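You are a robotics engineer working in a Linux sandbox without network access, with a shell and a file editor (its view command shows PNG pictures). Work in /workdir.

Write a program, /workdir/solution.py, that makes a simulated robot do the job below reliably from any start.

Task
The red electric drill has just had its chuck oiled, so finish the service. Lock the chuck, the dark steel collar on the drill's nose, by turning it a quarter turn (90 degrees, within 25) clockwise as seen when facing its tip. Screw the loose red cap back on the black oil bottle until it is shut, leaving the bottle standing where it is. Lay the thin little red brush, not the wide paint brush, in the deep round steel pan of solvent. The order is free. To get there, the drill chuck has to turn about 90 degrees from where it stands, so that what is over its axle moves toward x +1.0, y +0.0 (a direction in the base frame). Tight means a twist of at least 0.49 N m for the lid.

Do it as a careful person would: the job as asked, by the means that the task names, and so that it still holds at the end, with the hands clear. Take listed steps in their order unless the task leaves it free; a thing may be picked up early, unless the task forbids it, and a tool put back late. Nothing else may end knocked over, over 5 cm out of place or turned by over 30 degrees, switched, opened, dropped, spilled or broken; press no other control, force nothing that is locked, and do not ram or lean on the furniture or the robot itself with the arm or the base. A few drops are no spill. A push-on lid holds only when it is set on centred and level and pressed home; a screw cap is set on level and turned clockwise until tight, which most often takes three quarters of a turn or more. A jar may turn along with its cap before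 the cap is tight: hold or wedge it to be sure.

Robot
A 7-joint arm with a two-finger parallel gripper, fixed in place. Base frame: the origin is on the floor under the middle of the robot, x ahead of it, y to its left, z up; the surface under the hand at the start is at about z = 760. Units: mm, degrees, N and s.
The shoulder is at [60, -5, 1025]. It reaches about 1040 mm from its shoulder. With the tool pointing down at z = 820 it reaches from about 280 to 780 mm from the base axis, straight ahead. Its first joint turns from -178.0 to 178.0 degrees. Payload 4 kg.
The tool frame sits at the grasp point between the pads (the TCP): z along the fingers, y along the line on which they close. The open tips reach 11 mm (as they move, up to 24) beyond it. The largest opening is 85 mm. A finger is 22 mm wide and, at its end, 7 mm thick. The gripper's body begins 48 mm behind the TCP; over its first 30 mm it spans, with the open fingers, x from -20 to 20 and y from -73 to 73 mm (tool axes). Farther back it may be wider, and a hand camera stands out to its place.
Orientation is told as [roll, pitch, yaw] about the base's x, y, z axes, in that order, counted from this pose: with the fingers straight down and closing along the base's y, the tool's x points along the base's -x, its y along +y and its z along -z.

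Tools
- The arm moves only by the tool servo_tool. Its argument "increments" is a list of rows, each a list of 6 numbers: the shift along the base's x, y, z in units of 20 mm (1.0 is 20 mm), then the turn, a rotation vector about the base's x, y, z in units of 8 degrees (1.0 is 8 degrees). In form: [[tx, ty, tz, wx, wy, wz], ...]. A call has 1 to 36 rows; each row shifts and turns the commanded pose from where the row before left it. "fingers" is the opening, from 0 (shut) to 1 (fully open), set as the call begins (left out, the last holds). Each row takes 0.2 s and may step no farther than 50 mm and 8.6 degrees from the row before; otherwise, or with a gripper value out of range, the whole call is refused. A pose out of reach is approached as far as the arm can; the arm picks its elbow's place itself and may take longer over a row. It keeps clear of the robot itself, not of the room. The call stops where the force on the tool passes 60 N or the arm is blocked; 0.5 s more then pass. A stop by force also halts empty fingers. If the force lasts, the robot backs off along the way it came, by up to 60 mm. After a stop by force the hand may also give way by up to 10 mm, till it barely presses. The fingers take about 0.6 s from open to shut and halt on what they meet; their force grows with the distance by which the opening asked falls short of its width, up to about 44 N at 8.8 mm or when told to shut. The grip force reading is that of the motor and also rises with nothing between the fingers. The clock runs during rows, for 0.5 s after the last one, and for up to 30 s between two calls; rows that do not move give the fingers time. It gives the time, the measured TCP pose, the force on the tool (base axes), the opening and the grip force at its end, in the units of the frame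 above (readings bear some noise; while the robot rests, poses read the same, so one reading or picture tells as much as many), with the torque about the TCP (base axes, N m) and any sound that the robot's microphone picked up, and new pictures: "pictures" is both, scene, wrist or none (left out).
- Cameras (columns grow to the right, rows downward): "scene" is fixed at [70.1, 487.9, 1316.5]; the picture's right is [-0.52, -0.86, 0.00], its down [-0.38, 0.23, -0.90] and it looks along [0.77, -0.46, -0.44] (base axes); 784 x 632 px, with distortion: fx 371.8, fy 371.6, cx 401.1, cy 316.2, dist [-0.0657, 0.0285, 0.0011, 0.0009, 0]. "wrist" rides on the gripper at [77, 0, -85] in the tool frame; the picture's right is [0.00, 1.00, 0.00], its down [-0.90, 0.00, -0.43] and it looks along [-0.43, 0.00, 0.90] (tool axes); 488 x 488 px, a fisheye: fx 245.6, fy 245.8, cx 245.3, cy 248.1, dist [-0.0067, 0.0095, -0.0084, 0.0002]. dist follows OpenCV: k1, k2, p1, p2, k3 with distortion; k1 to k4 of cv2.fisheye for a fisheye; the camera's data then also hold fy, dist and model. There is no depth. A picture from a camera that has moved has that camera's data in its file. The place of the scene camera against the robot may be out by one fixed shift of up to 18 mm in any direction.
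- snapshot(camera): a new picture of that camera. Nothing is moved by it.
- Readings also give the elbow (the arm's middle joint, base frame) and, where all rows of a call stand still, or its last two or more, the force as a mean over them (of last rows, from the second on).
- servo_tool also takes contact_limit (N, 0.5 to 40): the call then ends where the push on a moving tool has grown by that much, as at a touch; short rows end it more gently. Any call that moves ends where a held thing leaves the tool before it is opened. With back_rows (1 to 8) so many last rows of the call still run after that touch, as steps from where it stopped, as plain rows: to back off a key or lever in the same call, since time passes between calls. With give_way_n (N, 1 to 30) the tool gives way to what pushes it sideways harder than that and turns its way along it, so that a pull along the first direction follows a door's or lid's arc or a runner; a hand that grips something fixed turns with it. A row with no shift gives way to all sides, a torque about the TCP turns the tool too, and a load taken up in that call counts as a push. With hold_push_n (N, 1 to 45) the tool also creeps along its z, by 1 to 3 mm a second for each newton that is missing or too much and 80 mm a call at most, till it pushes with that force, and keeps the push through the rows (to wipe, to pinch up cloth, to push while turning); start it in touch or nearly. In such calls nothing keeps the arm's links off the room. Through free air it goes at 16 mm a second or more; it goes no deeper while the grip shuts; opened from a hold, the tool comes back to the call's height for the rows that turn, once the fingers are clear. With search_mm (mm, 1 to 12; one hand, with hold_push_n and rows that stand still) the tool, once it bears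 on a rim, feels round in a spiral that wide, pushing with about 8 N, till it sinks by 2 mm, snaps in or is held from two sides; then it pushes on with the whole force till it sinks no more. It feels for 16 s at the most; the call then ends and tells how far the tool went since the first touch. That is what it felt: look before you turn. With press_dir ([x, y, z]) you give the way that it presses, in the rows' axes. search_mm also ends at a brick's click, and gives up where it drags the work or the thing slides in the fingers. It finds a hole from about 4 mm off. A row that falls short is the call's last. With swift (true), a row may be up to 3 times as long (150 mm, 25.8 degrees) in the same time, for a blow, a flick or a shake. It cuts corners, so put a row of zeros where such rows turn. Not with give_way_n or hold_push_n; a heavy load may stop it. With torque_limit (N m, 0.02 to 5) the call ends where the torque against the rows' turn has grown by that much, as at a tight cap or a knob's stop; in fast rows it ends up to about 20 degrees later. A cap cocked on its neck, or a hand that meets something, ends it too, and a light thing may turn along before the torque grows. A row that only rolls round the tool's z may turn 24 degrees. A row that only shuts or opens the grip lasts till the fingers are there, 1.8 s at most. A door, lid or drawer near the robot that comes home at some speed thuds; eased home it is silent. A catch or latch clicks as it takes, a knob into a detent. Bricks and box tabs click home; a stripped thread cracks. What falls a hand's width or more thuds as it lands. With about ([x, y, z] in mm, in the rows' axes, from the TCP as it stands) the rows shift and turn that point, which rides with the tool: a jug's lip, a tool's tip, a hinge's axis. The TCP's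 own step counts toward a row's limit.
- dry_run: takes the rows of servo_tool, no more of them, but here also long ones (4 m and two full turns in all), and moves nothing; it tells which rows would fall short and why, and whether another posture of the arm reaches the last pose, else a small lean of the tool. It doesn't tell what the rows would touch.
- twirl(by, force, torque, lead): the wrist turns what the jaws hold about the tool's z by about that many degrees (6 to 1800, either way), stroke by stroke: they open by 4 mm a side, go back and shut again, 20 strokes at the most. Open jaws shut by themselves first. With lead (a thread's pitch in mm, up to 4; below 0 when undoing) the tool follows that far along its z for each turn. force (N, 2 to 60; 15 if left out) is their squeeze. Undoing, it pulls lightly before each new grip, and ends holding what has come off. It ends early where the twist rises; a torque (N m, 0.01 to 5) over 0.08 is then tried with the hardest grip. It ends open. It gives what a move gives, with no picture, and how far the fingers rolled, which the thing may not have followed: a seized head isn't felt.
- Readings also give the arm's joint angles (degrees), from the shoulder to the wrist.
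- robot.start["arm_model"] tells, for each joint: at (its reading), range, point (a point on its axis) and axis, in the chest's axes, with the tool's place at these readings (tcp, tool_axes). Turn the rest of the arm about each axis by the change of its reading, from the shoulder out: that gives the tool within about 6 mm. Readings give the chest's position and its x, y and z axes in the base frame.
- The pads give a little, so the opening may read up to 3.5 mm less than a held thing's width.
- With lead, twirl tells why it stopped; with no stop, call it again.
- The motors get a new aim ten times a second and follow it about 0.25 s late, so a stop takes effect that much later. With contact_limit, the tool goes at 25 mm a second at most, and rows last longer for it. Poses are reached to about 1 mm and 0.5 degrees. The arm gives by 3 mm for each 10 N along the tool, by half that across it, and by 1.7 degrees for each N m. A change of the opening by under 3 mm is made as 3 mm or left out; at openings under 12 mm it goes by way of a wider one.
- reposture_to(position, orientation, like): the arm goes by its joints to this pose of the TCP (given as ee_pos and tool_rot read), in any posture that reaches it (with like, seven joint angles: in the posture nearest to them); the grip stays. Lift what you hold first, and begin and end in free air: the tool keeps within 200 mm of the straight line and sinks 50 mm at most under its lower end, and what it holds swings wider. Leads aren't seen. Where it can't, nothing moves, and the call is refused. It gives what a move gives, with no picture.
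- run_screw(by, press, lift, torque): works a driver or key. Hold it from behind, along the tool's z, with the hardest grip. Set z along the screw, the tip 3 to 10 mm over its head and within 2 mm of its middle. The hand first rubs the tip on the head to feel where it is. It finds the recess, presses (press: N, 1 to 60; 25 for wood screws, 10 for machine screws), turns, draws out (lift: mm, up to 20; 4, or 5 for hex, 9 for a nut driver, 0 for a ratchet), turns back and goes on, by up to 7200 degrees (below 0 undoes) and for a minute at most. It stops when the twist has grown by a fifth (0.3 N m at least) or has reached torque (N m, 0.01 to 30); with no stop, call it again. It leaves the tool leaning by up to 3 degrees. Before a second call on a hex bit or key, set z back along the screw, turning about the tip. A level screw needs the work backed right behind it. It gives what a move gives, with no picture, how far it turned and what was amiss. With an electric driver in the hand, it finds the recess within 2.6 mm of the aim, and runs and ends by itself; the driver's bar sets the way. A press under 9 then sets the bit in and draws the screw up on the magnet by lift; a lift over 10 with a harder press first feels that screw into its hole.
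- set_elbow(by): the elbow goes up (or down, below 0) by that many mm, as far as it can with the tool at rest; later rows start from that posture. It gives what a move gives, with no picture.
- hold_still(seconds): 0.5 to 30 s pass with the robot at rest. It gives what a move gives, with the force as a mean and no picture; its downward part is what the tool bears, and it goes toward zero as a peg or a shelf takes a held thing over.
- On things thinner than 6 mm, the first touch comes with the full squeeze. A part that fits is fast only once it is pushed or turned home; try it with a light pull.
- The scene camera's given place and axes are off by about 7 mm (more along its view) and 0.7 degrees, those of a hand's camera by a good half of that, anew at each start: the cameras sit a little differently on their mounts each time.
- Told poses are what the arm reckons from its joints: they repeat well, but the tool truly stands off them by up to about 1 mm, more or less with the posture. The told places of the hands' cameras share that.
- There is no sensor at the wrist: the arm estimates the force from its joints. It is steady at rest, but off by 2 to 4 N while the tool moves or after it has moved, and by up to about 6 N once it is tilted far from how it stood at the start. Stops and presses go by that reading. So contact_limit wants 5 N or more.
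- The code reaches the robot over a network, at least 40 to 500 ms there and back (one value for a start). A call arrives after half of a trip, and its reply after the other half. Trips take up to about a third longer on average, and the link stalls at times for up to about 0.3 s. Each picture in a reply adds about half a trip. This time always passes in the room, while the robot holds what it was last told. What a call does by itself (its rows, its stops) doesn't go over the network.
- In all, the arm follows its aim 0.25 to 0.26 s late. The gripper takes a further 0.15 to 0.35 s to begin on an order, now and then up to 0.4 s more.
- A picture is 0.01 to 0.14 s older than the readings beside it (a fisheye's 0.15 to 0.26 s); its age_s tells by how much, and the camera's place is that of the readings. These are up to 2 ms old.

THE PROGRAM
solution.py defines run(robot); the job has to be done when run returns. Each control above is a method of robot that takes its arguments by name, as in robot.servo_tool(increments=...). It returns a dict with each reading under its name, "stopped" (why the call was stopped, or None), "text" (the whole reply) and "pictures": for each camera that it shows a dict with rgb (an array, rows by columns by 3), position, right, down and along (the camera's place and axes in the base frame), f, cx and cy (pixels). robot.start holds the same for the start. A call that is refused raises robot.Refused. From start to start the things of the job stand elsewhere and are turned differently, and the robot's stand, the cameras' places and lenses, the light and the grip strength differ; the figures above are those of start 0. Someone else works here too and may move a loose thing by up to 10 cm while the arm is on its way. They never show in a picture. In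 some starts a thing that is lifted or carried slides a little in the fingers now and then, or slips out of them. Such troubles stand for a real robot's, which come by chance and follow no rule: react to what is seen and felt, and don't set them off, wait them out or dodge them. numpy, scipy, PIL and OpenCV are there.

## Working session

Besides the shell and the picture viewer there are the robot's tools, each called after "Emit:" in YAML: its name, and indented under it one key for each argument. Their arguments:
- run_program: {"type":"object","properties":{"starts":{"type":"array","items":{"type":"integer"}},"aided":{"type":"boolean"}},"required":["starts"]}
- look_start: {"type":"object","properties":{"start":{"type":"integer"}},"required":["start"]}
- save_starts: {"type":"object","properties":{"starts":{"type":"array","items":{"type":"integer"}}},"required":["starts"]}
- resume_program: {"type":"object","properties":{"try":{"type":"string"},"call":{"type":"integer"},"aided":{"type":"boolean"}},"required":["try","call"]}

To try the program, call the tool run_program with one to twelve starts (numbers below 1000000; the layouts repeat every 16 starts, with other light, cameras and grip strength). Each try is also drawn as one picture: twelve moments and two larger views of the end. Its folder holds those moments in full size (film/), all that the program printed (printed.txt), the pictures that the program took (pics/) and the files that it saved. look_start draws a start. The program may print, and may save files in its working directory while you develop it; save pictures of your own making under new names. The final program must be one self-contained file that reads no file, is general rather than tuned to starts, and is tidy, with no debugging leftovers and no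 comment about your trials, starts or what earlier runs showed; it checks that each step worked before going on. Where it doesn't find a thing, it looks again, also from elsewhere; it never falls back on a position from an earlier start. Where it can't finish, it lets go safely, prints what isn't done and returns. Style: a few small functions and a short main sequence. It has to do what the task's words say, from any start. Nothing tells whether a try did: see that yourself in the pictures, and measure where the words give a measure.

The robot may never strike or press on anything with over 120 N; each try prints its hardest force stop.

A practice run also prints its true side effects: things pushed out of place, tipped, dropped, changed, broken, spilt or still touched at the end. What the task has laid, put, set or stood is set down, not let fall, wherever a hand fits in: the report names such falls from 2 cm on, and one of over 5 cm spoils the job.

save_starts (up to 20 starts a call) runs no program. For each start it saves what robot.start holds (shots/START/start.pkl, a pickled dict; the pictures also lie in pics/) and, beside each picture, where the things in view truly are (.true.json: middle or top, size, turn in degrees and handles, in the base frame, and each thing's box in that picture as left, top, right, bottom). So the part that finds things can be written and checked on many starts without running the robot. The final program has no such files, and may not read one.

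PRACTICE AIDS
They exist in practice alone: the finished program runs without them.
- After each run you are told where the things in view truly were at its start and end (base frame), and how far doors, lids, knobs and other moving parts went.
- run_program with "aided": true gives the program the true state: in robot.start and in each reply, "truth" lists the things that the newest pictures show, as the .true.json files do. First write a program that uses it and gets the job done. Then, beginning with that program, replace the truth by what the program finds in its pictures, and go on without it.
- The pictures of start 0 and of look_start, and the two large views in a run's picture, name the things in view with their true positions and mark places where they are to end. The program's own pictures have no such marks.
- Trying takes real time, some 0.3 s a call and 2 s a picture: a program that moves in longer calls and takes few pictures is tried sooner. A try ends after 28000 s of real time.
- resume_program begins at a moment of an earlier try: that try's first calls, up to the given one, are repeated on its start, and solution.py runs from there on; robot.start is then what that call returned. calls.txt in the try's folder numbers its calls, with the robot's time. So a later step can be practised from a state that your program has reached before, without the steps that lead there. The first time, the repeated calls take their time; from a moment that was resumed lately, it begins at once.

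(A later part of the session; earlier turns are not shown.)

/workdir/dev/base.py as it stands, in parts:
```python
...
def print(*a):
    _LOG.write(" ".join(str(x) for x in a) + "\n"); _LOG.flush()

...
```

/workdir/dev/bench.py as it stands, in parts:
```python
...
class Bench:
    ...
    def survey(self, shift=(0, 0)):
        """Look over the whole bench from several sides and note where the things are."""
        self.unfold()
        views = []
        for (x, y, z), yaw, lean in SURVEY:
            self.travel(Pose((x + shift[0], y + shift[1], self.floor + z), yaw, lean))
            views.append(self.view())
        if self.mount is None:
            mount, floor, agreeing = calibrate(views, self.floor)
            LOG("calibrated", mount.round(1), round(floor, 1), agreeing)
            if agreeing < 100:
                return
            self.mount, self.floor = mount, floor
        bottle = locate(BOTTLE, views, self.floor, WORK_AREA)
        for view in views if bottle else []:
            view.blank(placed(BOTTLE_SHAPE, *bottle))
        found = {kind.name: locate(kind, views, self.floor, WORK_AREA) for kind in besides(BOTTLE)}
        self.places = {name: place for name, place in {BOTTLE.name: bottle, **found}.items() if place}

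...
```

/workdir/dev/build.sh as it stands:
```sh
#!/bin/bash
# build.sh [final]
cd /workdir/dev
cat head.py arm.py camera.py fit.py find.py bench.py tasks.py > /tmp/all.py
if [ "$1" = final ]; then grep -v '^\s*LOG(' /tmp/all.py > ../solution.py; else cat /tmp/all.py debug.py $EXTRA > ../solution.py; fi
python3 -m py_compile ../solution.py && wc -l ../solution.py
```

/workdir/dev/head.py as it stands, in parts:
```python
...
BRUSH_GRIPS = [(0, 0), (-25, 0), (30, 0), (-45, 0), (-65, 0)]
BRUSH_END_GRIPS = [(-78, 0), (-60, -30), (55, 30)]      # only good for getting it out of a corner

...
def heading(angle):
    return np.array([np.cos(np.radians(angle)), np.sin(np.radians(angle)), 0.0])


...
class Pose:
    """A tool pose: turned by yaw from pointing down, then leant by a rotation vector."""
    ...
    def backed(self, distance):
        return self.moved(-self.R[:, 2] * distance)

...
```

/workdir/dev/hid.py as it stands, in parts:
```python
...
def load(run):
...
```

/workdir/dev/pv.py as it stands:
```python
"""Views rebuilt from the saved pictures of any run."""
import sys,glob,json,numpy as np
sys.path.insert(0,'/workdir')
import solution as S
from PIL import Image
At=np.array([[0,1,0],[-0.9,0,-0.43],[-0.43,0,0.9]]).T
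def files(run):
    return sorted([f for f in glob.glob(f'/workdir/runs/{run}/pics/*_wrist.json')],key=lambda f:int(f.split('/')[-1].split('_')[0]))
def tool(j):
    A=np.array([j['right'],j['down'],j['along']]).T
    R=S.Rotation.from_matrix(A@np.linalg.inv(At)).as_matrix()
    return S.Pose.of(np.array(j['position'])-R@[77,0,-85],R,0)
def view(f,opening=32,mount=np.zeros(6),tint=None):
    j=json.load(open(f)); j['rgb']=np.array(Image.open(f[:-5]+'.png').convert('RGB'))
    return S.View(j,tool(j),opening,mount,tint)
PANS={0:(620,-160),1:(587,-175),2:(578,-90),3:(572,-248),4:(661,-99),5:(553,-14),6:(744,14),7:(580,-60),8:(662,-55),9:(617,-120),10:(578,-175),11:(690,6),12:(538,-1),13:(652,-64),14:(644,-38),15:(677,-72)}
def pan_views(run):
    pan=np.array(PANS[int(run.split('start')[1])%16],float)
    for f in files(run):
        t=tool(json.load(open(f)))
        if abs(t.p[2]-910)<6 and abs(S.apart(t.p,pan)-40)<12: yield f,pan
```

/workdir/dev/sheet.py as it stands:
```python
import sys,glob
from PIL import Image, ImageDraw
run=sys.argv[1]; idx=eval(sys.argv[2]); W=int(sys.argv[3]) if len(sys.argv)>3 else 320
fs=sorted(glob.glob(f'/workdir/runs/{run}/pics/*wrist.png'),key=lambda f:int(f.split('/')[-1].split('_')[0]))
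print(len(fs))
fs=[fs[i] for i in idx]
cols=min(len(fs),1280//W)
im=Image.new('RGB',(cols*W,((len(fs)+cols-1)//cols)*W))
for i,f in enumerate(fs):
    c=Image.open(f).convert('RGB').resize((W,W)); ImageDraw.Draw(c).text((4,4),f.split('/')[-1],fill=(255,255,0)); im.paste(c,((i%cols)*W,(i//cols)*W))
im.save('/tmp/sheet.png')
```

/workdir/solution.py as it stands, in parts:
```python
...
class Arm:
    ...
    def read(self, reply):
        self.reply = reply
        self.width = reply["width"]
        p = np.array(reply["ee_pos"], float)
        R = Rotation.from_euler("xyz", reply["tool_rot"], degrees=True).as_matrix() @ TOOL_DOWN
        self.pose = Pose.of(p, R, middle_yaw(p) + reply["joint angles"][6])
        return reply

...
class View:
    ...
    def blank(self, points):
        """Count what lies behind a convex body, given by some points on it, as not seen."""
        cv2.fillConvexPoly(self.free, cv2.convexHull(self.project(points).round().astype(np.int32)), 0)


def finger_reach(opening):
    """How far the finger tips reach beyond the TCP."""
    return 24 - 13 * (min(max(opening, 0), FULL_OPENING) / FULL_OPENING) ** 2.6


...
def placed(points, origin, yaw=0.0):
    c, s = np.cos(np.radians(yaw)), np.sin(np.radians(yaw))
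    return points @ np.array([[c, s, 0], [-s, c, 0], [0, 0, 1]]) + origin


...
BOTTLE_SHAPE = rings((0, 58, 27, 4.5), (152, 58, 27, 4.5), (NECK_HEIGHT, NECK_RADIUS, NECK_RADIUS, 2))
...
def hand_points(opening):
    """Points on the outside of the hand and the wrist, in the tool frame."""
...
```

```bash
cd /workdir/dev; for s in 7 13; do ./lg 028_start$s 170 | grep 'brush grip\|TROUBLE\|clear'; done; python3 - <<'EOF'
s=open('head.py').read()
a=s.index('BRUSH_END_GRIPS'); b=s.index('\n',a)
s=s[:a]+'BRUSH_END_GRIPS = [(-78, 0), (-60, -30), (55, 30), (-64, -38), (55, 38)]    # only to get it out of a corner'+s[b:]
open('head.py','w').write(s)
EOF
EXTRA=x8.py ./build.sh; python3 - <<'EOF'
import sys; sys.path.insert(0,'/workdir')
import solution as S, numpy as np
h=S.hand_points(32); body=h[h[:,2]<-5]
for lean in (30,38):
    for yaw in (0,180):
        P=S.Pose(S.UP*11*np.sin(np.radians(lean)),yaw,S.heading(90)*lean).backed(S.finger_reach(32))
        print(lean,yaw,(P.p+body@P.R.T)[:,2].min().round(1))
EOF
```

```text
 364.9 brush grip [362.  246.4 783.9] 72 (0, 0) [159, 171, 149, 165, 154, 148, -16, 72]
 385.7 TROUBLE dropped
 436.7 brush grip [ 440.8 -132.7  786.3] 90 (-60, -30) [-21, -21, -21, -21, -17, -16, -7, -8]
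 447.7 clear away [ 441. -397.  788.] 112
 457.1 TROUBLE the brush lay awkwardly and has been moved
 516.1 brush grip [ 439.8 -324.8  783.9] 90 (0, 0) [112, 134, 86, 152, 171, 183, 215, 26]
 339.1 brush grip [453.8  -6.7 783.7] 122 (0, 0) [24, 10, 45, -5, -12, -16, -26, 110]
 360.1 TROUBLE dropped
 416.1 brush grip [497.5 -10.8 786.1] 45 (-60, -30) [-21, -21, -21, -18, -16, -11, -4, -4]
 428.3 clear away [ 390. -350.  788.] 115
 439.6 TROUBLE the brush lay awkwardly and has been moved
 501.8 brush grip [ 440.2 -299.6  783.7] 45 (0, 0) [138, 163, 108, 182, 202, 215, 245, 29]
1209 ../solution.py
30 0 26.8
30 180 26.8
38 0 24.4
38 180 13.5
```

Emit:
run_program:
  starts: [8,15,4]
  aided: true

```text
start 8: the program ran to its end; ended at 552 s after 314 calls; force stops 0; side effects: none; picture: runs/029_start8/film.png
truly, at the start (base frame, mm): drill chuck middle [650.0, 381.0, 793.0], turned to -0.0 degrees (shut 0.0, open 360.0); motor oil bottle middle [640.0, 196.0, 871.0], turned 160.0 degrees; small grease brush middle [387.0, 119.0, 765.0], turned 31.0 degrees; parts wash pan middle [662.0, -55.0, 798.0], turned 84.0 degrees
truly, at the end (base frame, mm): drill chuck middle [649.0, 381.0, 793.0], turned to -91.8 degrees (shut 0.0, open 360.0); motor oil bottle middle [641.0, 193.0, 871.0], turned 163.0 degrees; parts wash pan middle [662.0, -55.0, 798.0], turned 84.0 degrees; lid middle [641.0, 193.0, 976.0], turned -25.0 degrees
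truly, parts that move: drill chuck turns from 0 (shut) to 360 (open) degrees: -0 at the start, -91.8 to -0 on the way, -91.8 at the end; drill trigger slides from 0 (shut) to 6 (open) mm: -0 at the start, -0 to -0 on the way, -0 at the end; roller lever turns from 0 (shut) to 18 (open) degrees: 0.1 at the start, 0.1 to 0.1 on the way, 0.1 at the end; selector wheel turns from -36 (shut) to 36 (open) degrees: 0 at the start, 0 to 0 on the way, 0 at the end; lever roller turns from 0 (shut) to 360 (open) degrees: 0.1 at the start, 0.1 to 0.1 on the way, 0.1 at the end
soak_brush: dropped
soak_brush: the brush lay awkwardly and has been moved
The service is finished.

start 15: the program ran to its end; ended at 486 s after 300 calls; force stops 0; side effects: none; picture: runs/029_start15/film.png
truly, at the start (base frame, mm): drill chuck middle [700.0, 381.0, 793.0], turned to -0.0 degrees (shut 0.0, open 360.0); motor oil bottle middle [647.0, 182.0, 871.0], turned 169.0 degrees; small grease brush middle [471.0, 212.0, 765.0], turned -45.0 degrees; parts wash pan middle [677.0, -72.0, 798.0], turned -170.0 degrees; lid middle [470.0, 380.0, 771.0], turned -90.0 degrees
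truly, at the end (base frame, mm): drill chuck middle [698.0, 379.0, 793.0], turned to -89.1 degrees (shut 0.0, open 360.0); motor oil bottle middle [647.0, 175.0, 871.0], turned 171.0 degrees; parts wash pan middle [676.0, -78.0, 798.0], turned -170.0 degrees; lid middle [647.0, 175.0, 976.0], turned -29.0 degrees
truly, parts that move: drill chuck turns from 0 (shut) to 360 (open) degrees: -0 at the start, -89.1 to -0 on the way, -89.1 at the end; drill trigger slides from 0 (shut) to 6 (open) mm: -0 at the start, -0 to -0 on the way, -0 at the end; roller lever turns from 0 (shut) to 18 (open) degrees: 0.1 at the start, 0.1 to 0.1 on the way, 0.1 at the end; selector wheel turns from -36 (shut) to 36 (open) degrees: 0 at the start, 0 to 0 on the way, 0 at the end; lever roller turns from 0 (shut) to 360 (open) degrees: 0.1 at the start, 0.1 to 0.1 on the way, 0.1 at the end
soak_brush: dropped
The service is finished.

start 4: the program ran to its end; ended at 563 s after 317 calls; force stops 0; side effects: none; picture: runs/029_start4/film.png
truly, at the start (base frame, mm): drill chuck middle [700.0, 331.0, 793.0], turned to -0.0 degrees (shut 0.0, open 360.0); motor oil bottle middle [638.0, 149.0, 871.0], turned -73.0 degrees; small grease brush middle [429.0, 183.0, 765.0], turned -133.0 degrees; parts wash pan middle [661.0, -99.0, 798.0], turned 159.0 degrees; lid middle [470.0, 330.0, 771.0], turned -90.0 degrees
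truly, at the end (base frame, mm): drill chuck middle [700.0, 330.0, 793.0], turned to -91.6 degrees (shut 0.0, open 360.0); motor oil bottle middle [640.0, 148.0, 871.0], turned -73.0 degrees; parts wash pan middle [661.0, -99.0, 798.0], turned 159.0 degrees; lid middle [640.0, 148.0, 976.0], turned -16.0 degrees
truly, parts that move: drill chuck turns from 0 (shut) to 360 (open) degrees: -0 at the start, -91.6 to -0 on the way, -91.6 at the end; drill trigger slides from 0 (shut) to 6 (open) mm: -0 at the start, -0 to -0 on the way, -0 at the end; roller lever turns from 0 (shut) to 18 (open) degrees: 0.1 at the start, 0.1 to 0.1 on the way, 0.1 at the end; selector wheel turns from -36 (shut) to 36 (open) degrees: 0 at the start, 0 to 0 on the way, 0 at the end; lever roller turns from 0 (shut) to 360 (open) degrees: 0.1 at the start, 0.1 to 0.1 on the way, 0.1 at the end
soak_brush: dropped
soak_brush: the fingers closed to 0 mm and not on the brush
The service is finished.
```

```bash
cd /workdir/dev; for s in 4 15; do ./lg 029_start$s 200 | sed -n '/dropped/,$p' | grep 'brush grip\|TROUBLE\|clear\|locate brush 1'; done; ./build.sh final; cd ..; awk 'length>120{print FILENAME": "FNR": "length}' solution.py; grep -n 'LOG\|truth\|open(\|pickle\|start [0-9]\|trial' solution.py; python3 -m pyflakes solution.py 2>&1 | head; python3 - <<'EOF'
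import ast,re
s=open('/workdir/solution.py').read(); t=ast.parse(s)
names=[n.name for n in ast.walk(t) if isinstance(n,(ast.FunctionDef,ast.ClassDef))]+[x.id for n in t.body if isinstance(n,ast.Assign) for tg in n.targets for x in ast.walk(tg) if isinstance(x,ast.Name)]
print('unused:',[n for n in names if len(re.findall(r'\b'+n+r'\b',s))<2])
print(sorted(((n.end_lineno-n.lineno+1,n.name) for n in ast.walk(t) if isinstance(n,ast.FunctionDef)),reverse=True)[:6])
EOF
sed -n 1,55p solution.py; cp solution.py dev/final_v4.py
```

```text
 394.9 TROUBLE dropped
 444.6 locate brush 1 [686.4 -58.3  71.1] 0.0 0.0
 452.8 locate brush 1 [633.9  73.4  16. ] 0.7 0.46
 452.8 brush grip [550.8  49.5 785.6] 196 (55, 30) [-23, -28, -24, -28, -28, -24, -82, 9, -117, 14]
 465.8 TROUBLE the fingers closed to 0 mm and not on the brush
 519.6 locate brush 1 [ 618.1 -148.8  179.6] 0.0 0.01
 527.2 locate brush 1 [714.9  69.1  16.2] 0.73 0.44
 527.2 brush grip [758.1  81.6 783.2] 196 (-65, 0) [-18, -3, -28, 3, 16, 27, -141, -25, -183, -28]
 559.1 locate brush 1 [682.2 -93.1  20.7] 0.67 0.4
 401.9 TROUBLE dropped
 445.4 locate brush 1 [ 626.9 -125.   181.1] 0.0 0.01
 451.8 locate brush 1 [607.8  64.5 168.9] 0.73 0.41
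 451.8 brush grip [563.6  73.2 784.1] 349 (-65, 0) [-24, -16, -31, -5, 10, 13, 33, -102, 41, -139]
 480.7 locate brush 1 [659.7 -62.8 143.2] 0.7 0.35
1119 ../solution.py
python3.13: No module named pyflakes
unused: ['run']
[(35, 'lock_chuck'), (23, 'calibrate'), (22, 'screw_down'), (18, 'shut_bottle'), (17, 'tip_cap'), (17, 'survey')]
"""Finish the drill service: cap on the oil bottle, chuck locked, brush into the solvent.

Units are mm, degrees, N and N m, in the robot's base frame. Everything is found
with the wrist camera, whose mounting is first calibrated on the grain of the bench.
"""
from collections import namedtuple
from contextlib import suppress

import cv2
import numpy as np
from scipy.optimize import differential_evolution, least_squares, minimize
from scipy.spatial.transform import Rotation

UP = np.array([0.0, 0.0, 1.0])
TOOL_DOWN = np.diag([-1.0, 1.0, -1.0])
SHOULDER = np.array([60.0, 0.0, 1025.0])
WRIST_BACK = 310.0          # from the TCP back to the wrist joint
WRIST_REACH = 722.0         # from the shoulder to the wrist joint, elbow still bent
WRIST_NEAR = 250.0          # and with the elbow folded
FULL_OPENING = 85.0
BENCH_Z = 760.0             # first guess, measured anew at each start
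TRAVEL = 275.0              # TCP height over the bench that clears the bottle
LOW_TRAVEL = 130.0          # and one that clears everything else
WORK_AREA = (230, -520), (900, 700)
SPARE_SPOTS = [(x, y) for x in (440, 480, 520) for y in range(-350, 351, 25)]

HOME = (480, -60, 1130), -100     # TCP and yaw, clear of everything

# Poses for looking over the bench: TCP (its height counted from the bench), yaw and lean.
SURVEY = [((520, 120, 340), -15, (0, 0, 0)), ((480, 30, 340), -90, (25, 0, 0)),
          ((440, 330, 370), -140, (0, 0, 0)), ((460, 100, 380), -175, (0, -22, 0)),
          ((480, -160, 370), -200, (0, 0, 0)), ((520, 220, 340), -270, (-20, 0, 0))]
SURVEY_SHIFTS = [(0, 0), (-60, 140), (-40, -140)]       # for looking again from elsewhere

CAP_RADIUS, CAP_HEIGHT = 19.6, 22.0
CAP_OPENING = 62.0
CAP_HOLD = 25.5             # from the TCP down to the rim of a cap that is held
NECK_RADIUS, NECK_HEIGHT = 16.6, 211.0
CAP_SEAT = 208.0            # height of the cap's rim when it sits on the neck
NECK_DEPTH = 18.0           # how far the cap sinks from the mouth to that seat
DABS = 56                   # tries at setting the cap on the neck before it is gripped afresh
SCREW_PUSH, SCREW_TORQUE = 26.0, 0.8
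DRAGS = 5                   # strokes at the full twist after which the cap counts as tight
PAN_RADIUS, PAN_HEIGHT = 118.0, 76.0
BRUSH_HALF, BRUSH_OPENING = 81.0, 32.0

# Grips on the brush, best first: how far from its middle, and leaning by how much, towards its head.
BRUSH_GRIPS = [(0, 0), (-25, 0), (30, 0), (-45, 0), (-65, 0)]
BRUSH_END_GRIPS = [(-78, 0), (-60, -30), (55, 30), (-64, -38), (55, 38)]    # only to get it out of a corner

CHUCK_HEIGHT = 33.0
CHUCK_OPENING = 52.0


class Trouble(Exception):
```

```bash
cd /workdir/dev; python3 - <<'EOF'
s=open('bench.py').read()
a='''        for view in views if bottle else []:
            view.blank(placed(BOTTLE_SHAPE, *bottle))
'''
b='''        if bottle:
            for view in views:
                view.blank(placed(BOTTLE_SHAPE, *bottle))
'''
assert a in s; open('bench.py','w').write(s.replace(a,b))
EOF
./build.sh final; cp ../solution.py final_v4.py; md5sum ../solution.py
```

```text
1120 ../solution.py
05f16bd5e049b79b3541dc9e58962988  ../solution.py
```

Emit:
run_program:
  starts: [84000,84001,84002,84003,84004,84005,84006,84007,84008,84009,84010,84011]

```text
start 84000: the program ran to its end; ended at 322 s after 223 calls; force stops 0; side effects: none; picture: runs/030_start84000/film.png
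truly, at the start (base frame, mm): drill chuck middle [650.0, 381.0, 793.0], turned to -0.0 degrees (shut 0.0, open 360.0); motor oil bottle middle [647.0, 230.0, 871.0], turned 15.0 degrees; small grease brush middle [392.0, 156.0, 765.0], turned 169.0 degrees; parts wash pan middle [620.0, -160.0, 798.0], turned -24.0 degrees; lid middle [420.0, 380.0, 771.0], turned -90.0 degrees
truly, at the end (base frame, mm): drill chuck middle [649.0, 379.0, 793.0], turned to -91.1 degrees (shut 0.0, open 360.0); motor oil bottle middle [648.0, 230.0, 871.0], turned 14.0 degrees; parts wash pan middle [620.0, -160.0, 798.0], turned -24.0 degrees; lid middle [648.0, 230.0, 976.0], turned -30.0 degrees
truly, parts that move: drill chuck turns from 0 (shut) to 360 (open) degrees: -0 at the start, -91.1 to -0 on the way, -91.1 at the end; drill trigger slides from 0 (shut) to 6 (open) mm: -0 at the start, -0 to -0 on the way, -0 at the end; roller lever turns from 0 (shut) to 18 (open) degrees: 0.1 at the start, 0.1 to 0.1 on the way, 0.1 at the end; selector wheel turns from -36 (shut) to 36 (open) degrees: 0 at the start, 0 to 0 on the way, 0 at the end; lever roller turns from 0 (shut) to 360 (open) degrees: 0.1 at the start, 0.1 to 0.1 on the way, 0.1 at the end
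The service is finished.

start 84001: the program ran to its end; ended at 392 s after 266 calls; force stops 0; side effects: none; picture: runs/030_start84001/film.png
truly, at the start (base frame, mm): drill chuck middle [650.0, 381.0, 793.0], turned to -0.0 degrees (shut 0.0, open 360.0); motor oil bottle middle [615.0, 203.0, 871.0], turned -27.0 degrees; small grease brush middle [403.0, 273.0, 765.0], turned -178.0 degrees; parts wash pan middle [587.0, -175.0, 798.0], turned -27.0 degrees
truly, at the end (base frame, mm): drill chuck middle [649.0, 380.0, 793.0], turned to -90.5 degrees (shut 0.0, open 360.0); motor oil bottle middle [615.0, 204.0, 871.0], turned -23.0 degrees; parts wash pan middle [587.0, -175.0, 798.0], turned -27.0 degrees; lid middle [615.0, 204.0, 976.0], turned -24.0 degrees
truly, parts that move: drill chuck turns from 0 (shut) to 360 (open) degrees: -0 at the start, -90.9 to -0 on the way, -90.5 at the end; drill trigger slides from 0 (shut) to 6 (open) mm: -0 at the start, -0 to -0 on the way, -0 at the end; roller lever turns from 0 (shut) to 18 (open) degrees: 0.1 at the start, 0.1 to 0.1 on the way, 0.1 at the end; selector wheel turns from -36 (shut) to 36 (open) degrees: 0 at the start, 0 to 0 on the way, 0 at the end; lever roller turns from 0 (shut) to 360 (open) degrees: 0.1 at the start, 0.1 to 0.1 on the way, 0.1 at the end
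The service is finished.

start 84002: the program ran to its end; ended at 385 s after 240 calls; force stops 0; side effects: none; picture: runs/030_start84002/film.png
truly, at the start (base frame, mm): drill chuck middle [600.0, 331.0, 793.0], turned to -0.0 degrees (shut 0.0, open 360.0); motor oil bottle middle [570.0, 171.0, 871.0], turned -113.0 degrees; small grease brush middle [423.0, 207.0, 765.0], turned 77.0 degrees; parts wash pan middle [578.0, -90.0, 798.0], turned -13.0 degrees
truly, at the end (base frame, mm): drill chuck middle [600.0, 330.0, 793.0], turned to -91.0 degrees (shut 0.0, open 360.0); motor oil bottle middle [572.0, 169.0, 871.0], turned -112.0 degrees; parts wash pan middle [578.0, -90.0, 798.0], turned -13.0 degrees; lid middle [572.0, 169.0, 976.0], turned -29.0 degrees
truly, parts that move: drill chuck turns from 0 (shut) to 360 (open) degrees: -0 at the start, -91 to -0 on the way, -91 at the end; drill trigger slides from 0 (shut) to 6 (open) mm: -0 at the start, -0 to -0 on the way, -0 at the end; roller lever turns from 0 (shut) to 18 (open) degrees: 0.1 at the start, 0.1 to 0.1 on the way, 0.1 at the end; selector wheel turns from -36 (shut) to 36 (open) degrees: 0 at the start, 0 to 0 on the way, 0 at the end; lever roller turns from 0 (shut) to 360 (open) degrees: 0.1 at the start, 0.1 to 0.1 on the way, 0.1 at the end
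The service is finished.

start 84003: the program ran to its end; ended at 473 s after 260 calls; force stops 0; side effects: none; picture: runs/030_start84003/film.png
truly, at the start (base frame, mm): drill chuck middle [650.0, 331.0, 793.0], turned to -0.0 degrees (shut 0.0, open 360.0); motor oil bottle middle [602.0, 206.0, 871.0], turned 85.0 degrees; small grease brush middle [626.0, 49.0, 765.0], turned -168.0 degrees; parts wash pan middle [572.0, -248.0, 798.0], turned 174.0 degrees; lid middle [420.0, 330.0, 771.0], turned -90.0 degrees
truly, at the end (base frame, mm): drill chuck middle [649.0, 330.0, 793.0], turned to -94.4 degrees (shut 0.0, open 360.0); motor oil bottle middle [587.0, 199.0, 871.0], turned 81.0 degrees; parts wash pan middle [572.0, -248.0, 798.0], turned 174.0 degrees; lid middle [587.0, 199.0, 976.0], turned -26.0 degrees
truly, parts that move: drill chuck turns from 0 (shut) to 360 (open) degrees: -0 at the start, -94.4 to -0 on the way, -94.4 at the end; drill trigger slides from 0 (shut) to 6 (open) mm: -0 at the start, -0 to -0 on the way, -0 at the end; roller lever turns from 0 (shut) to 18 (open) degrees: 0.1 at the start, 0.1 to 0.1 on the way, 0.1 at the end; lever roller turns from 0 (shut) to 360 (open) degrees: 0.1 at the start, 0.1 to 0.1 on the way, 0.1 at the end; selector wheel turns from -36 (shut) to 36 (open) degrees: 0 at the start, 0 to 0 on the way, 0 at the end
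The service is finished.

start 84004: the program ran to its end; ended at 356 s after 222 calls; force stops 0; side effects: none; picture: runs/030_start84004/film.png
truly, at the start (base frame, mm): drill chuck middle [700.0, 331.0, 793.0], turned to -0.0 degrees (shut 0.0, open 360.0); motor oil bottle middle [638.0, 149.0, 871.0], turned -73.0 degrees; small grease brush middle [429.0, 183.0, 765.0], turned -133.0 degrees; parts wash pan middle [661.0, -99.0, 798.0], turned 159.0 degrees
truly, at the end (base frame, mm): drill chuck middle [699.0, 330.0, 793.0], turned to -91.3 degrees (shut 0.0, open 360.0); motor oil bottle middle [638.0, 149.0, 871.0], turned -73.0 degrees; parts wash pan middle [661.0, -99.0, 798.0], turned 159.0 degrees; lid middle [638.0, 149.0, 976.0], turned -10.0 degrees
truly, parts that move: drill chuck turns from 0 (shut) to 360 (open) degrees: -0 at the start, -91.5 to -0 on the way, -91.3 at the end; drill trigger slides from 0 (shut) to 6 (open) mm: -0 at the start, -0 to -0 on the way, -0 at the end; roller lever turns from 0 (shut) to 18 (open) degrees: 0.1 at the start, 0.1 to 0.1 on the way, 0.1 at the end; selector wheel turns from -36 (shut) to 36 (open) degrees: 0 at the start, 0 to 0 on the way, 0 at the end; lever roller turns from 0 (shut) to 360 (open) degrees: 0.1 at the start, 0.1 to 0.1 on the way, 0.1 at the end
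The service is finished.

start 84005: the program ran to its end; ended at 363 s after 238 calls; force stops 0; side effects: none; picture: runs/030_start84005/film.png
truly, at the start (base frame, mm): drill chuck middle [600.0, 381.0, 793.0], turned to -0.0 degrees (shut 0.0, open 360.0); motor oil bottle middle [627.0, 270.0, 871.0], turned -10.0 degrees; small grease brush middle [360.0, 319.0, 765.0], turned -13.0 degrees; parts wash pan middle [553.0, -14.0, 798.0], turned -75.0 degrees; lid middle [370.0, 380.0, 771.0], turned -90.0 degrees
truly, at the end (base frame, mm): drill chuck middle [600.0, 380.0, 793.0], turned to -94.7 degrees (shut 0.0, open 360.0); motor oil bottle middle [629.0, 268.0, 871.0], turned -8.0 degrees; parts wash pan middle [553.0, -14.0, 798.0], turned -75.0 degrees; lid middle [629.0, 268.0, 976.0], turned 50.0 degrees
truly, parts that move: drill chuck turns from 0 (shut) to 360 (open) degrees: -0 at the start, -94.7 to -0 on the way, -94.7 at the end; drill trigger slides from 0 (shut) to 6 (open) mm: -0 at the start, -0 to -0 on the way, -0 at the end; roller lever turns from 0 (shut) to 18 (open) degrees: 0.1 at the start, 0.1 to 0.1 on the way, 0.1 at the end; lever roller turns from 0 (shut) to 360 (open) degrees: 0.1 at the start, 0.1 to 0.1 on the way, 0.1 at the end; selector wheel turns from -36 (shut) to 36 (open) degrees: 0 at the start, 0 to 0 on the way, 0 at the end
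The service is finished.

start 84006: the program ran to its end; ended at 456 s after 262 calls; force stops 0; side effects: none; picture: runs/030_start84006/film.png
truly, at the start (base frame, mm): drill chuck middle [650.0, 331.0, 793.0], turned to -0.0 degrees (shut 0.0, open 360.0); motor oil bottle middle [562.0, 226.0, 871.0], turned -71.0 degrees; small grease brush middle [358.0, -168.0, 765.0], turned -73.0 degrees; parts wash pan middle [744.0, 14.0, 798.0], turned -179.0 degrees
truly, at the end (base frame, mm): drill chuck middle [650.0, 330.0, 793.0], turned to -90.5 degrees (shut 0.0, open 360.0); motor oil bottle middle [563.0, 225.0, 871.0], turned -69.0 degrees; parts wash pan middle [744.0, 14.0, 798.0], turned -179.0 degrees; lid middle [563.0, 225.0, 976.0], turned -19.0 degrees
truly, parts that move: drill chuck turns from 0 (shut) to 360 (open) degrees: -0 at the start, -90.5 to 0.1 on the way, -90.5 at the end; drill trigger slides from 0 (shut) to 6 (open) mm: -0 at the start, -0 to -0 on the way, -0 at the end; roller lever turns from 0 (shut) to 18 (open) degrees: 0.1 at the start, 0.1 to 0.1 on the way, 0.1 at the end; selector wheel turns from -36 (shut) to 36 (open) degrees: 0 at the start, 0 to 0 on the way, 0 at the end
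The service is finished.

start 84007: the program ran to its end; ended at 487 s after 279 calls; force stops 0; side effects: none; picture: runs/030_start84007/film.png
truly, at the start (base frame, mm): drill chuck middle [600.0, 381.0, 793.0], turned to -0.0 degrees (shut 0.0, open 360.0); motor oil bottle middle [664.0, 208.0, 871.0], turned -174.0 degrees; small grease brush middle [362.0, 248.0, 765.0], turned 72.0 degrees; parts wash pan middle [580.0, -60.0, 798.0], turned -38.0 degrees; lid middle [370.0, 380.0, 771.0], turned -90.0 degrees; spark plug middle [350.0, 600.0, 810.0], turned -70.0 degrees; cylinder head middle [350.0, 600.0, 782.0], turned -70.0 degrees
truly, at the end (base frame, mm): drill chuck middle [600.0, 380.0, 793.0], turned to -94.3 degrees (shut 0.0, open 360.0); motor oil bottle middle [665.0, 205.0, 871.0], turned -174.0 degrees; parts wash pan middle [580.0, -60.0, 798.0], turned -38.0 degrees; lid middle [665.0, 205.0, 976.0], turned 26.0 degrees
truly, parts that move: drill chuck turns from 0 (shut) to 360 (open) degrees: -0 at the start, -94.3 to -0 on the way, -94.3 at the end; drill trigger slides from 0 (shut) to 6 (open) mm: -0 at the start, -0 to -0 on the way, -0 at the end; roller lever turns from 0 (shut) to 18 (open) degrees: 0.1 at the start, 0.1 to 0.1 on the way, 0.1 at the end; selector wheel turns from -36 (shut) to 36 (open) degrees: 0 at the start, 0 to 0 on the way, 0 at the end; lever roller turns from 0 (shut) to 360 (open) degrees: 0.1 at the start, 0.1 to 0.1 on the way, 0.1 at the end
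soak_brush: the fingers closed to 0 mm and not on the brush
The service is finished.

start 84008: the program ran to its end; ended at 388 s after 232 calls; force stops 0; side effects: none; picture: runs/030_start84008/film.png
truly, at the start (base frame, mm): drill chuck middle [650.0, 381.0, 793.0], turned to -0.0 degrees (shut 0.0, open 360.0); motor oil bottle middle [640.0, 196.0, 871.0], turned 160.0 degrees; small grease brush middle [387.0, 119.0, 765.0], turned 31.0 degrees; parts wash pan middle [662.0, -55.0, 798.0], turned 84.0 degrees
truly, at the end (base frame, mm): drill chuck middle [649.0, 380.0, 793.0], turned to -92.1 degrees (shut 0.0, open 360.0); motor oil bottle middle [638.0, 196.0, 871.0], turned 160.0 degrees; parts wash pan middle [662.0, -55.0, 798.0], turned 84.0 degrees; lid middle [638.0, 196.0, 976.0], turned -28.0 degrees
truly, parts that move: drill chuck turns from 0 (shut) to 360 (open) degrees: -0 at the start, -92.4 to -0 on the way, -92.1 at the end; drill trigger slides from 0 (shut) to 6 (open) mm: -0 at the start, -0 to -0 on the way, -0 at the end; roller lever turns from 0 (shut) to 18 (open) degrees: 0.1 at the start, 0.1 to 0.1 on the way, 0.1 at the end; selector wheel turns from -36 (shut) to 36 (open) degrees: 0 at the start, 0 to 0 on the way, 0 at the end; lever roller turns from 0 (shut) to 360 (open) degrees: 0.1 at the start, 0.1 to 0.1 on the way, 0.1 at the end
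The service is finished.

start 84009: the program ran to its end; ended at 340 s after 239 calls; force stops 0; side effects: none; picture: runs/030_start84009/film.png
truly, at the start (base frame, mm): drill chuck middle [700.0, 431.0, 793.0], turned to -0.0 degrees (shut 0.0, open 360.0); motor oil bottle middle [622.0, 201.0, 871.0], turned -99.0 degrees; small grease brush middle [489.0, 324.0, 765.0], turned 8.0 degrees; parts wash pan middle [617.0, -120.0, 798.0], turned -148.0 degrees
truly, at the end (base frame, mm): drill chuck middle [699.0, 430.0, 793.0], turned to -94.5 degrees (shut 0.0, open 360.0); motor oil bottle middle [621.0, 202.0, 871.0], turned -98.0 degrees; parts wash pan middle [617.0, -120.0, 798.0], turned -148.0 degrees; lid middle [621.0, 202.0, 976.0], turned -29.0 degrees
truly, parts that move: drill chuck turns from 0 (shut) to 360 (open) degrees: -0 at the start, -94.5 to -0 on the way, -94.5 at the end; drill trigger slides from 0 (shut) to 6 (open) mm: -0 at the start, -0 to -0 on the way, -0 at the end; roller lever turns from 0 (shut) to 18 (open) degrees: 0.1 at the start, 0.1 to 0.1 on the way, 0.1 at the end; selector wheel turns from -36 (shut) to 36 (open) degrees: 0 at the start, 0 to 0 on the way, 0 at the end; lever roller turns from 0 (shut) to 360 (open) degrees: 0.1 at the start, 0.1 to 0.1 on the way, 0.1 at the end
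The service is finished.

start 84010: the program ran to its end; ended at 366 s after 235 calls; force stops 0; side effects: none; picture: runs/030_start84010/film.png
truly, at the start (base frame, mm): drill chuck middle [600.0, 331.0, 793.0], turned to -0.0 degrees (shut 0.0, open 360.0); motor oil bottle middle [568.0, 171.0, 871.0], turned -133.0 degrees; small grease brush middle [389.0, 205.0, 765.0], turned -73.0 degrees; parts wash pan middle [578.0, -175.0, 798.0], turned -33.0 degrees
truly, at the end (base frame, mm): drill chuck middle [600.0, 330.0, 793.0], turned to -91.2 degrees (shut 0.0, open 360.0); motor oil bottle middle [569.0, 169.0, 871.0], turned -132.0 degrees; parts wash pan middle [578.0, -175.0, 798.0], turned -33.0 degrees; lid middle [569.0, 169.0, 976.0], turned 34.0 degrees
truly, parts that move: drill chuck turns from 0 (shut) to 360 (open) degrees: -0 at the start, -91.5 to -0 on the way, -91.2 at the end; drill trigger slides from 0 (shut) to 6 (open) mm: -0 at the start, -0 to -0 on the way, -0 at the end; roller lever turns from 0 (shut) to 18 (open) degrees: 0.1 at the start, 0.1 to 0.1 on the way, 0.1 at the end; selector wheel turns from -36 (shut) to 36 (open) degrees: 0 at the start, 0 to 0 on the way, 0 at the end; lever roller turns from 0 (shut) to 360 (open) degrees: 0.1 at the start, 0.1 to 0.1 on the way, 0.1 at the end
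The service is finished.

start 84011: the program ran to its end; ended at 375 s after 251 calls; force stops 0; side effects: none; picture: runs/030_start84011/film.png
truly, at the start (base frame, mm): drill chuck middle [600.0, 381.0, 793.0], turned to -0.0 degrees (shut 0.0, open 360.0); motor oil bottle middle [569.0, 182.0, 871.0], turned 168.0 degrees; small grease brush middle [447.0, -15.0, 765.0], turned -112.0 degrees; parts wash pan middle [690.0, 6.0, 798.0], turned 2.0 degrees
truly, at the end (base frame, mm): drill chuck middle [600.0, 380.0, 793.0], turned to -95.1 degrees (shut 0.0, open 360.0); motor oil bottle middle [569.0, 181.0, 871.0], turned 167.0 degrees; parts wash pan middle [690.0, 6.0, 798.0], turned 2.0 degrees; lid middle [569.0, 181.0, 976.0], turned -34.0 degrees
truly, parts that move: drill chuck turns from 0 (shut) to 360 (open) degrees: -0 at the start, -95.1 to -0 on the way, -95.1 at the end; drill trigger slides from 0 (shut) to 6 (open) mm: -0 at the start, -0 to -0 on the way, -0 at the end; roller lever turns from 0 (shut) to 18 (open) degrees: 0.1 at the start, 0.1 to 0.1 on the way, 0.1 at the end; selector wheel turns from -36 (shut) to 36 (open) degrees: 0 at the start, 0 to 0 on the way, 0 at the end; lever roller turns from 0 (shut) to 360 (open) degrees: 0.1 at the start, 0.1 to 0.1 on the way, 0.1 at the end
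soak_brush: the fingers closed to 0 mm and not on the brush
The service is finished.
```

```bash
cd /workdir; md5sum solution.py; cat dev/ends.py dev/thread.py dev/dabs.py; python3 dev/ends.py /tmp/x.png $(cd runs; ls -d 030_*); python3 dev/dabs.py 030
```

```text
05f16bd5e049b79b3541dc9e58962988  solution.py
import sys,glob,os
from PIL import Image, ImageDraw
runs=sys.argv[2:]
W=320
cols=4
rows=(len(runs)+cols-1)//cols
im=Image.new('RGB',(cols*W,rows*W))
for i,r in enumerate(runs):
    f=Image.open(f'runs/{r}/film.png').convert('RGB')
    c=f.crop((760,600,1160,1000)).resize((W,W))
    ImageDraw.Draw(c).text((4,W-14),r,fill=(255,255,0))
    im.paste(c,((i%cols)*W,(i//cols)*W))
im.save(sys.argv[1])
"""Thread angle in unaided runs from the tool yaws of the saved pictures and the reported end yaws."""
import sys,glob,json,numpy as np
def angle(run,b0,b1,lid):
    J=[json.load(open(f)) for f in sorted(glob.glob(f'/workdir/runs/{run}/pics/*_wrist.json'))]
    yaw=lambda j:np.degrees(np.arctan2(j['right'][1],j['right'][0]))
    # the picture taken with the cap gripped on the bench is the lowest one before the bottle is worked on
    ks=[k for k,j in enumerate(J) if j['position'][2]<880]
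    k=ks[0]
    seat=-90+yaw(J[k+1])-yaw(J[k])
    dabs=0
    for j in J[k+2:]:
        if abs((yaw(j)-yaw(J[k+1])+180)%360-180)<3: dabs+=1
        else: break
    return round(((seat-b0)-(lid-b1))%360), dabs-1
if __name__=='__main__':
    for line in sys.stdin:
        run,b0,b1,lid=line.split()
        print(run,*angle(run,float(b0),float(b1),float(lid)))
import sys,glob,json,numpy as np
for run in sorted(glob.glob('/workdir/runs/0[12][0-9]_start*')):
    if int(run.split('/')[-1][:3]) not in (17,20,21) and len(sys.argv)<2: continue
    if len(sys.argv)>1 and run.split('/')[-1][:3] not in sys.argv[1:]: continue
    J=[json.load(open(f)) for f in sorted(glob.glob(f'{run}/pics/*_wrist.json'))]
    yaw=lambda j:np.degrees(np.arctan2(j['right'][1],j['right'][0]))
    ks=[k for k,j in enumerate(J) if j['position'][2]<880]
    if not ks: continue
    k=ks[0]; seq=[]
    for j in J[k+2:]:
        if abs((yaw(j)-yaw(J[k+1])+180)%360-180)<3: seq.append(j)
        else: break
    n=len(seq)-2
    if n<0: print(run[-16:],'-'); continue
    a=np.radians(137.5*n); r=0.65*np.sqrt(n)
    off=r*np.array([np.cos(a),np.sin(a)]); R=np.array(seq[0]['right'][:2]); R/=np.linalg.norm(R); X=np.array([-R[1],R[0]])
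    print(run.split('/')[-1], int(run.split('start')[1])%16, 'dab',n,'base',off.round(1),'tool x,y',round(off@X,1),round(off@R,1), np.round(seq[-1]['position']))
```

View /tmp/x.png

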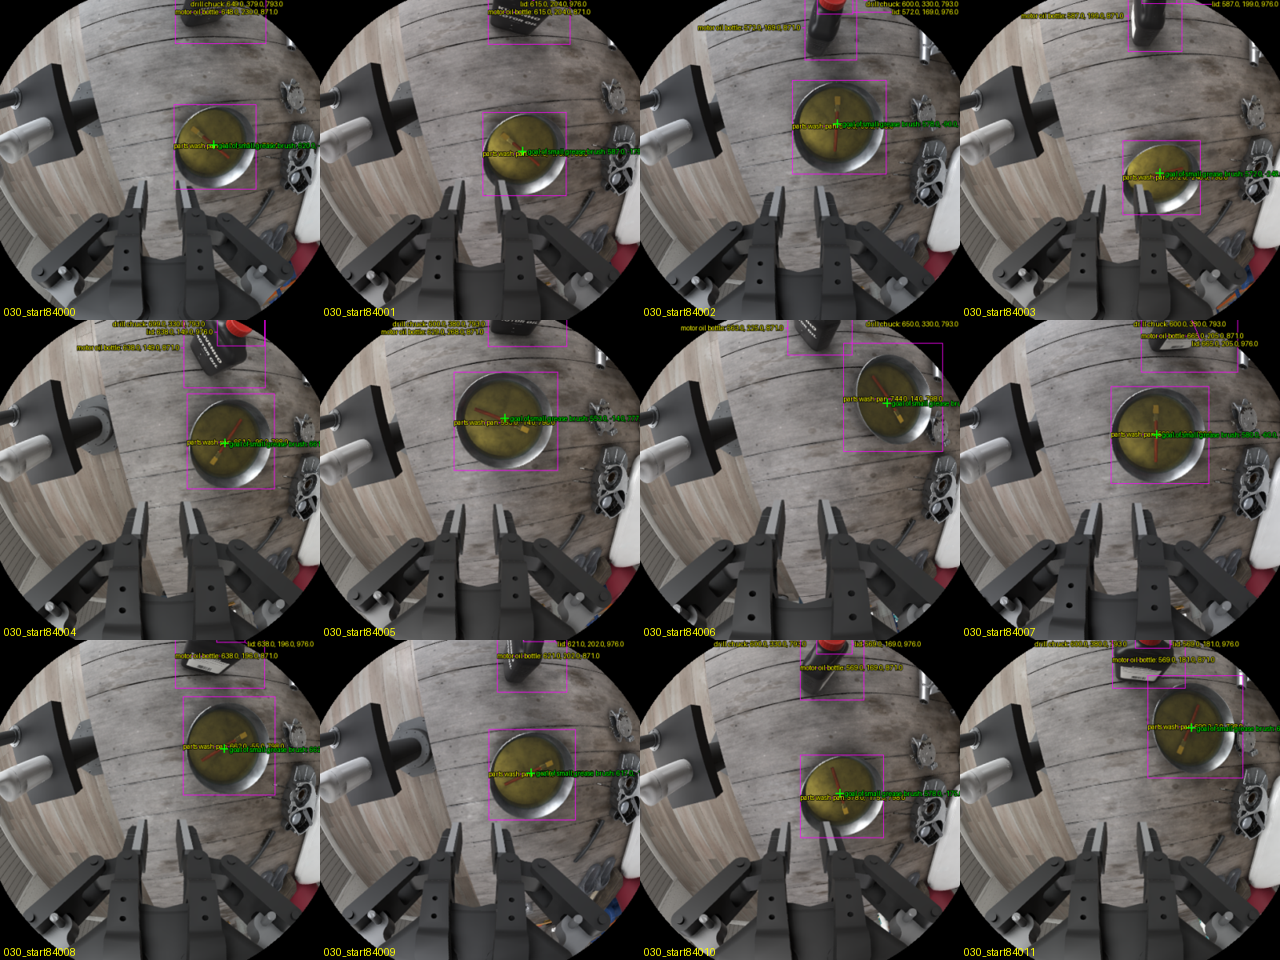

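```bash
cd /workdir; python3 dev/thread.py <<'EOF'
030_start84000 15 14 -30
030_start84001 -27 -23 -24
030_start84002 -113 -112 -29
030_start84003 85 81 -26
030_start84004 -73 -73 -10
030_start84005 -10 -8 50
030_start84006 -71 -69 -19
030_start84007 -174 -174 26
030_start84008 160 160 -28
030_start84009 -99 -98 -29
030_start84010 -133 -132 34
030_start84011 168 167 -34
EOF
ls runs/030_start84003; head -3 runs/030_start84003/calls.txt; python3 - <<'EOF'
import sys; sys.path.insert(0,'/workdir/dev')
import pv,json,numpy as np
for i,f in enumerate(pv.files('030_start84003')):
    t=pv.tool(json.load(open(f))); print(i,f.split('/')[-1][:4],t.p.round(1),round(t.yaw),end=' | ')
EOF
python3 dev/sheet.py 030_start84003 "[7,8,13,14,15,16,17,18,-4,-3,-2,-1]"
```

```text
030_start84000 260 2
030_start84001 257 9
030_start84002 256 2
030_start84003 255 4
030_start84004 256 2
030_start84005 257 2
030_start84006 257 2
030_start84007 258 3
030_start84008 256 5
030_start84009 258 2
030_start84010 269 2
030_start84011 257 2
calls.txt
film
film.png
pics
printed.txt
solution.py
1 2.4 s reposture_to
2 3.9 s servo_tool
3 5.0 s servo_tool
0 000_ [ 443.1  158.8 1178.2] 0 | 1 004_ [ 520.6  120.5 1098.6] -15 | 2 009_ [ 480.9   30.8 1099.2] -90 | 3 013_ [ 439.4  328.5 1128.3] -140 | 4 016_ [ 460.3   98.5 1138.9] -175 | 5 020_ [ 478.6 -161.1 1128.8] 160 | 6 024_ [ 519.2  220.7 1098.7] 90 | 7 028_ [ 612.7  233.8 1032.3] 66 | 8 032_ [ 572.7  218.4 1032.9] 155 | 9 036_ [ 589.9  179.1 1032.5] -114 | 10 040_ [ 629.9  194.8 1033.6] -24 | 11 045_ [419.5 330.4 859.1] -78 | 12 062_ [420.2 330.7 783.6] 12 | 13 066_ [ 629.1  195.  1033.1] -24 | 14 069_ [ 601.7  206.7 1027.1] -24 | 15 073_ [ 603.4  207.8 1006.3] -24 | 16 077_ [ 602.4  207.5 1006.4] -24 | 17 080_ [602.1 206.9 990.8] -24 | 18 086_ [ 628.9  194.9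 1032.1] -24 | 19 090_ [ 589.1  177.8 1033.1] -114 | 20 094_ [ 573.4  217.6 1033.5] 156 | 21 097_ [ 613.2  234.8 1033.5] 66 | 22 108_ [601.6 207.4 989.8] -9 | 23 114_ [602.  206.7 989.5] -57 | 24 119_ [602.1 205.5 988.9] -105 | 25 125_ [601.6 205.2 988.6] -153 | 26 131_ [600.7 205.7 987.7] 158 | 27 137_ [600.5 206.6 987.3] 111 | 28 142_ [601.6 206.7 984.5] 63 | 29 146_ [600.7 207.1 984.6] 94 | 30 151_ [602.1 207.1 981.6] 47 | 31 155_ [600.  207.3 981.8] 87 | 32 160_ [ 612.8  235.4 1032.1] 66 | 33 164_ [ 571.1  218.3 1033.6] 156 | 34 167_ [ 588.3  178.7 1033.7] -114 | 35 170_ [ 629.3  194.9 1032.9] -24 | 36 181_ [599.4 206.4 988.3] 136 | 37 186_ [600.5 207.5 986.3] 88 | 38 190_ [600.  206.6 986.3] 129 | 39 195_ [600.2 206.9 984.9] 82 | 40 198_ [599.5 206.7 985.1] 128 | 41 204_ [600.3 207.7 983.9] 80 | 42 207_ [599.5 206.2 983.8] 128 | 43 213_ [ 612.5  235.1 1033.4] 66 | 44 216_ [ 572.7  218.  1033.2] 156 | 45 219_ [ 588.8  177.9 1032.8] -114 | 46 223_ [ 628.8  194.8 1032.9] -24 | 47 226_ [ 613.8  188.  1033.1] -24 | 48 229_ [ 574.1  170.8 1033.8] -114 | 49 232_ [ 558.7  210.4 1033.4] 156 | 50 236_ [ 596.9  227.7 1033.1] 66 | 51 240_ [625.8 337.2 929.7] -91 | 52 276_ [625.8 334.8 928.6] -91 | 53 279_ [ 575.  -289.4  907.9] -86 | 54 283_ [645.3  52.4 891.9] -168 | 55 291_ [ 531.5 -250.3  908. ] -176 | 56 300_ [ 533.3 -252.4  908.1] -176 | 57
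```

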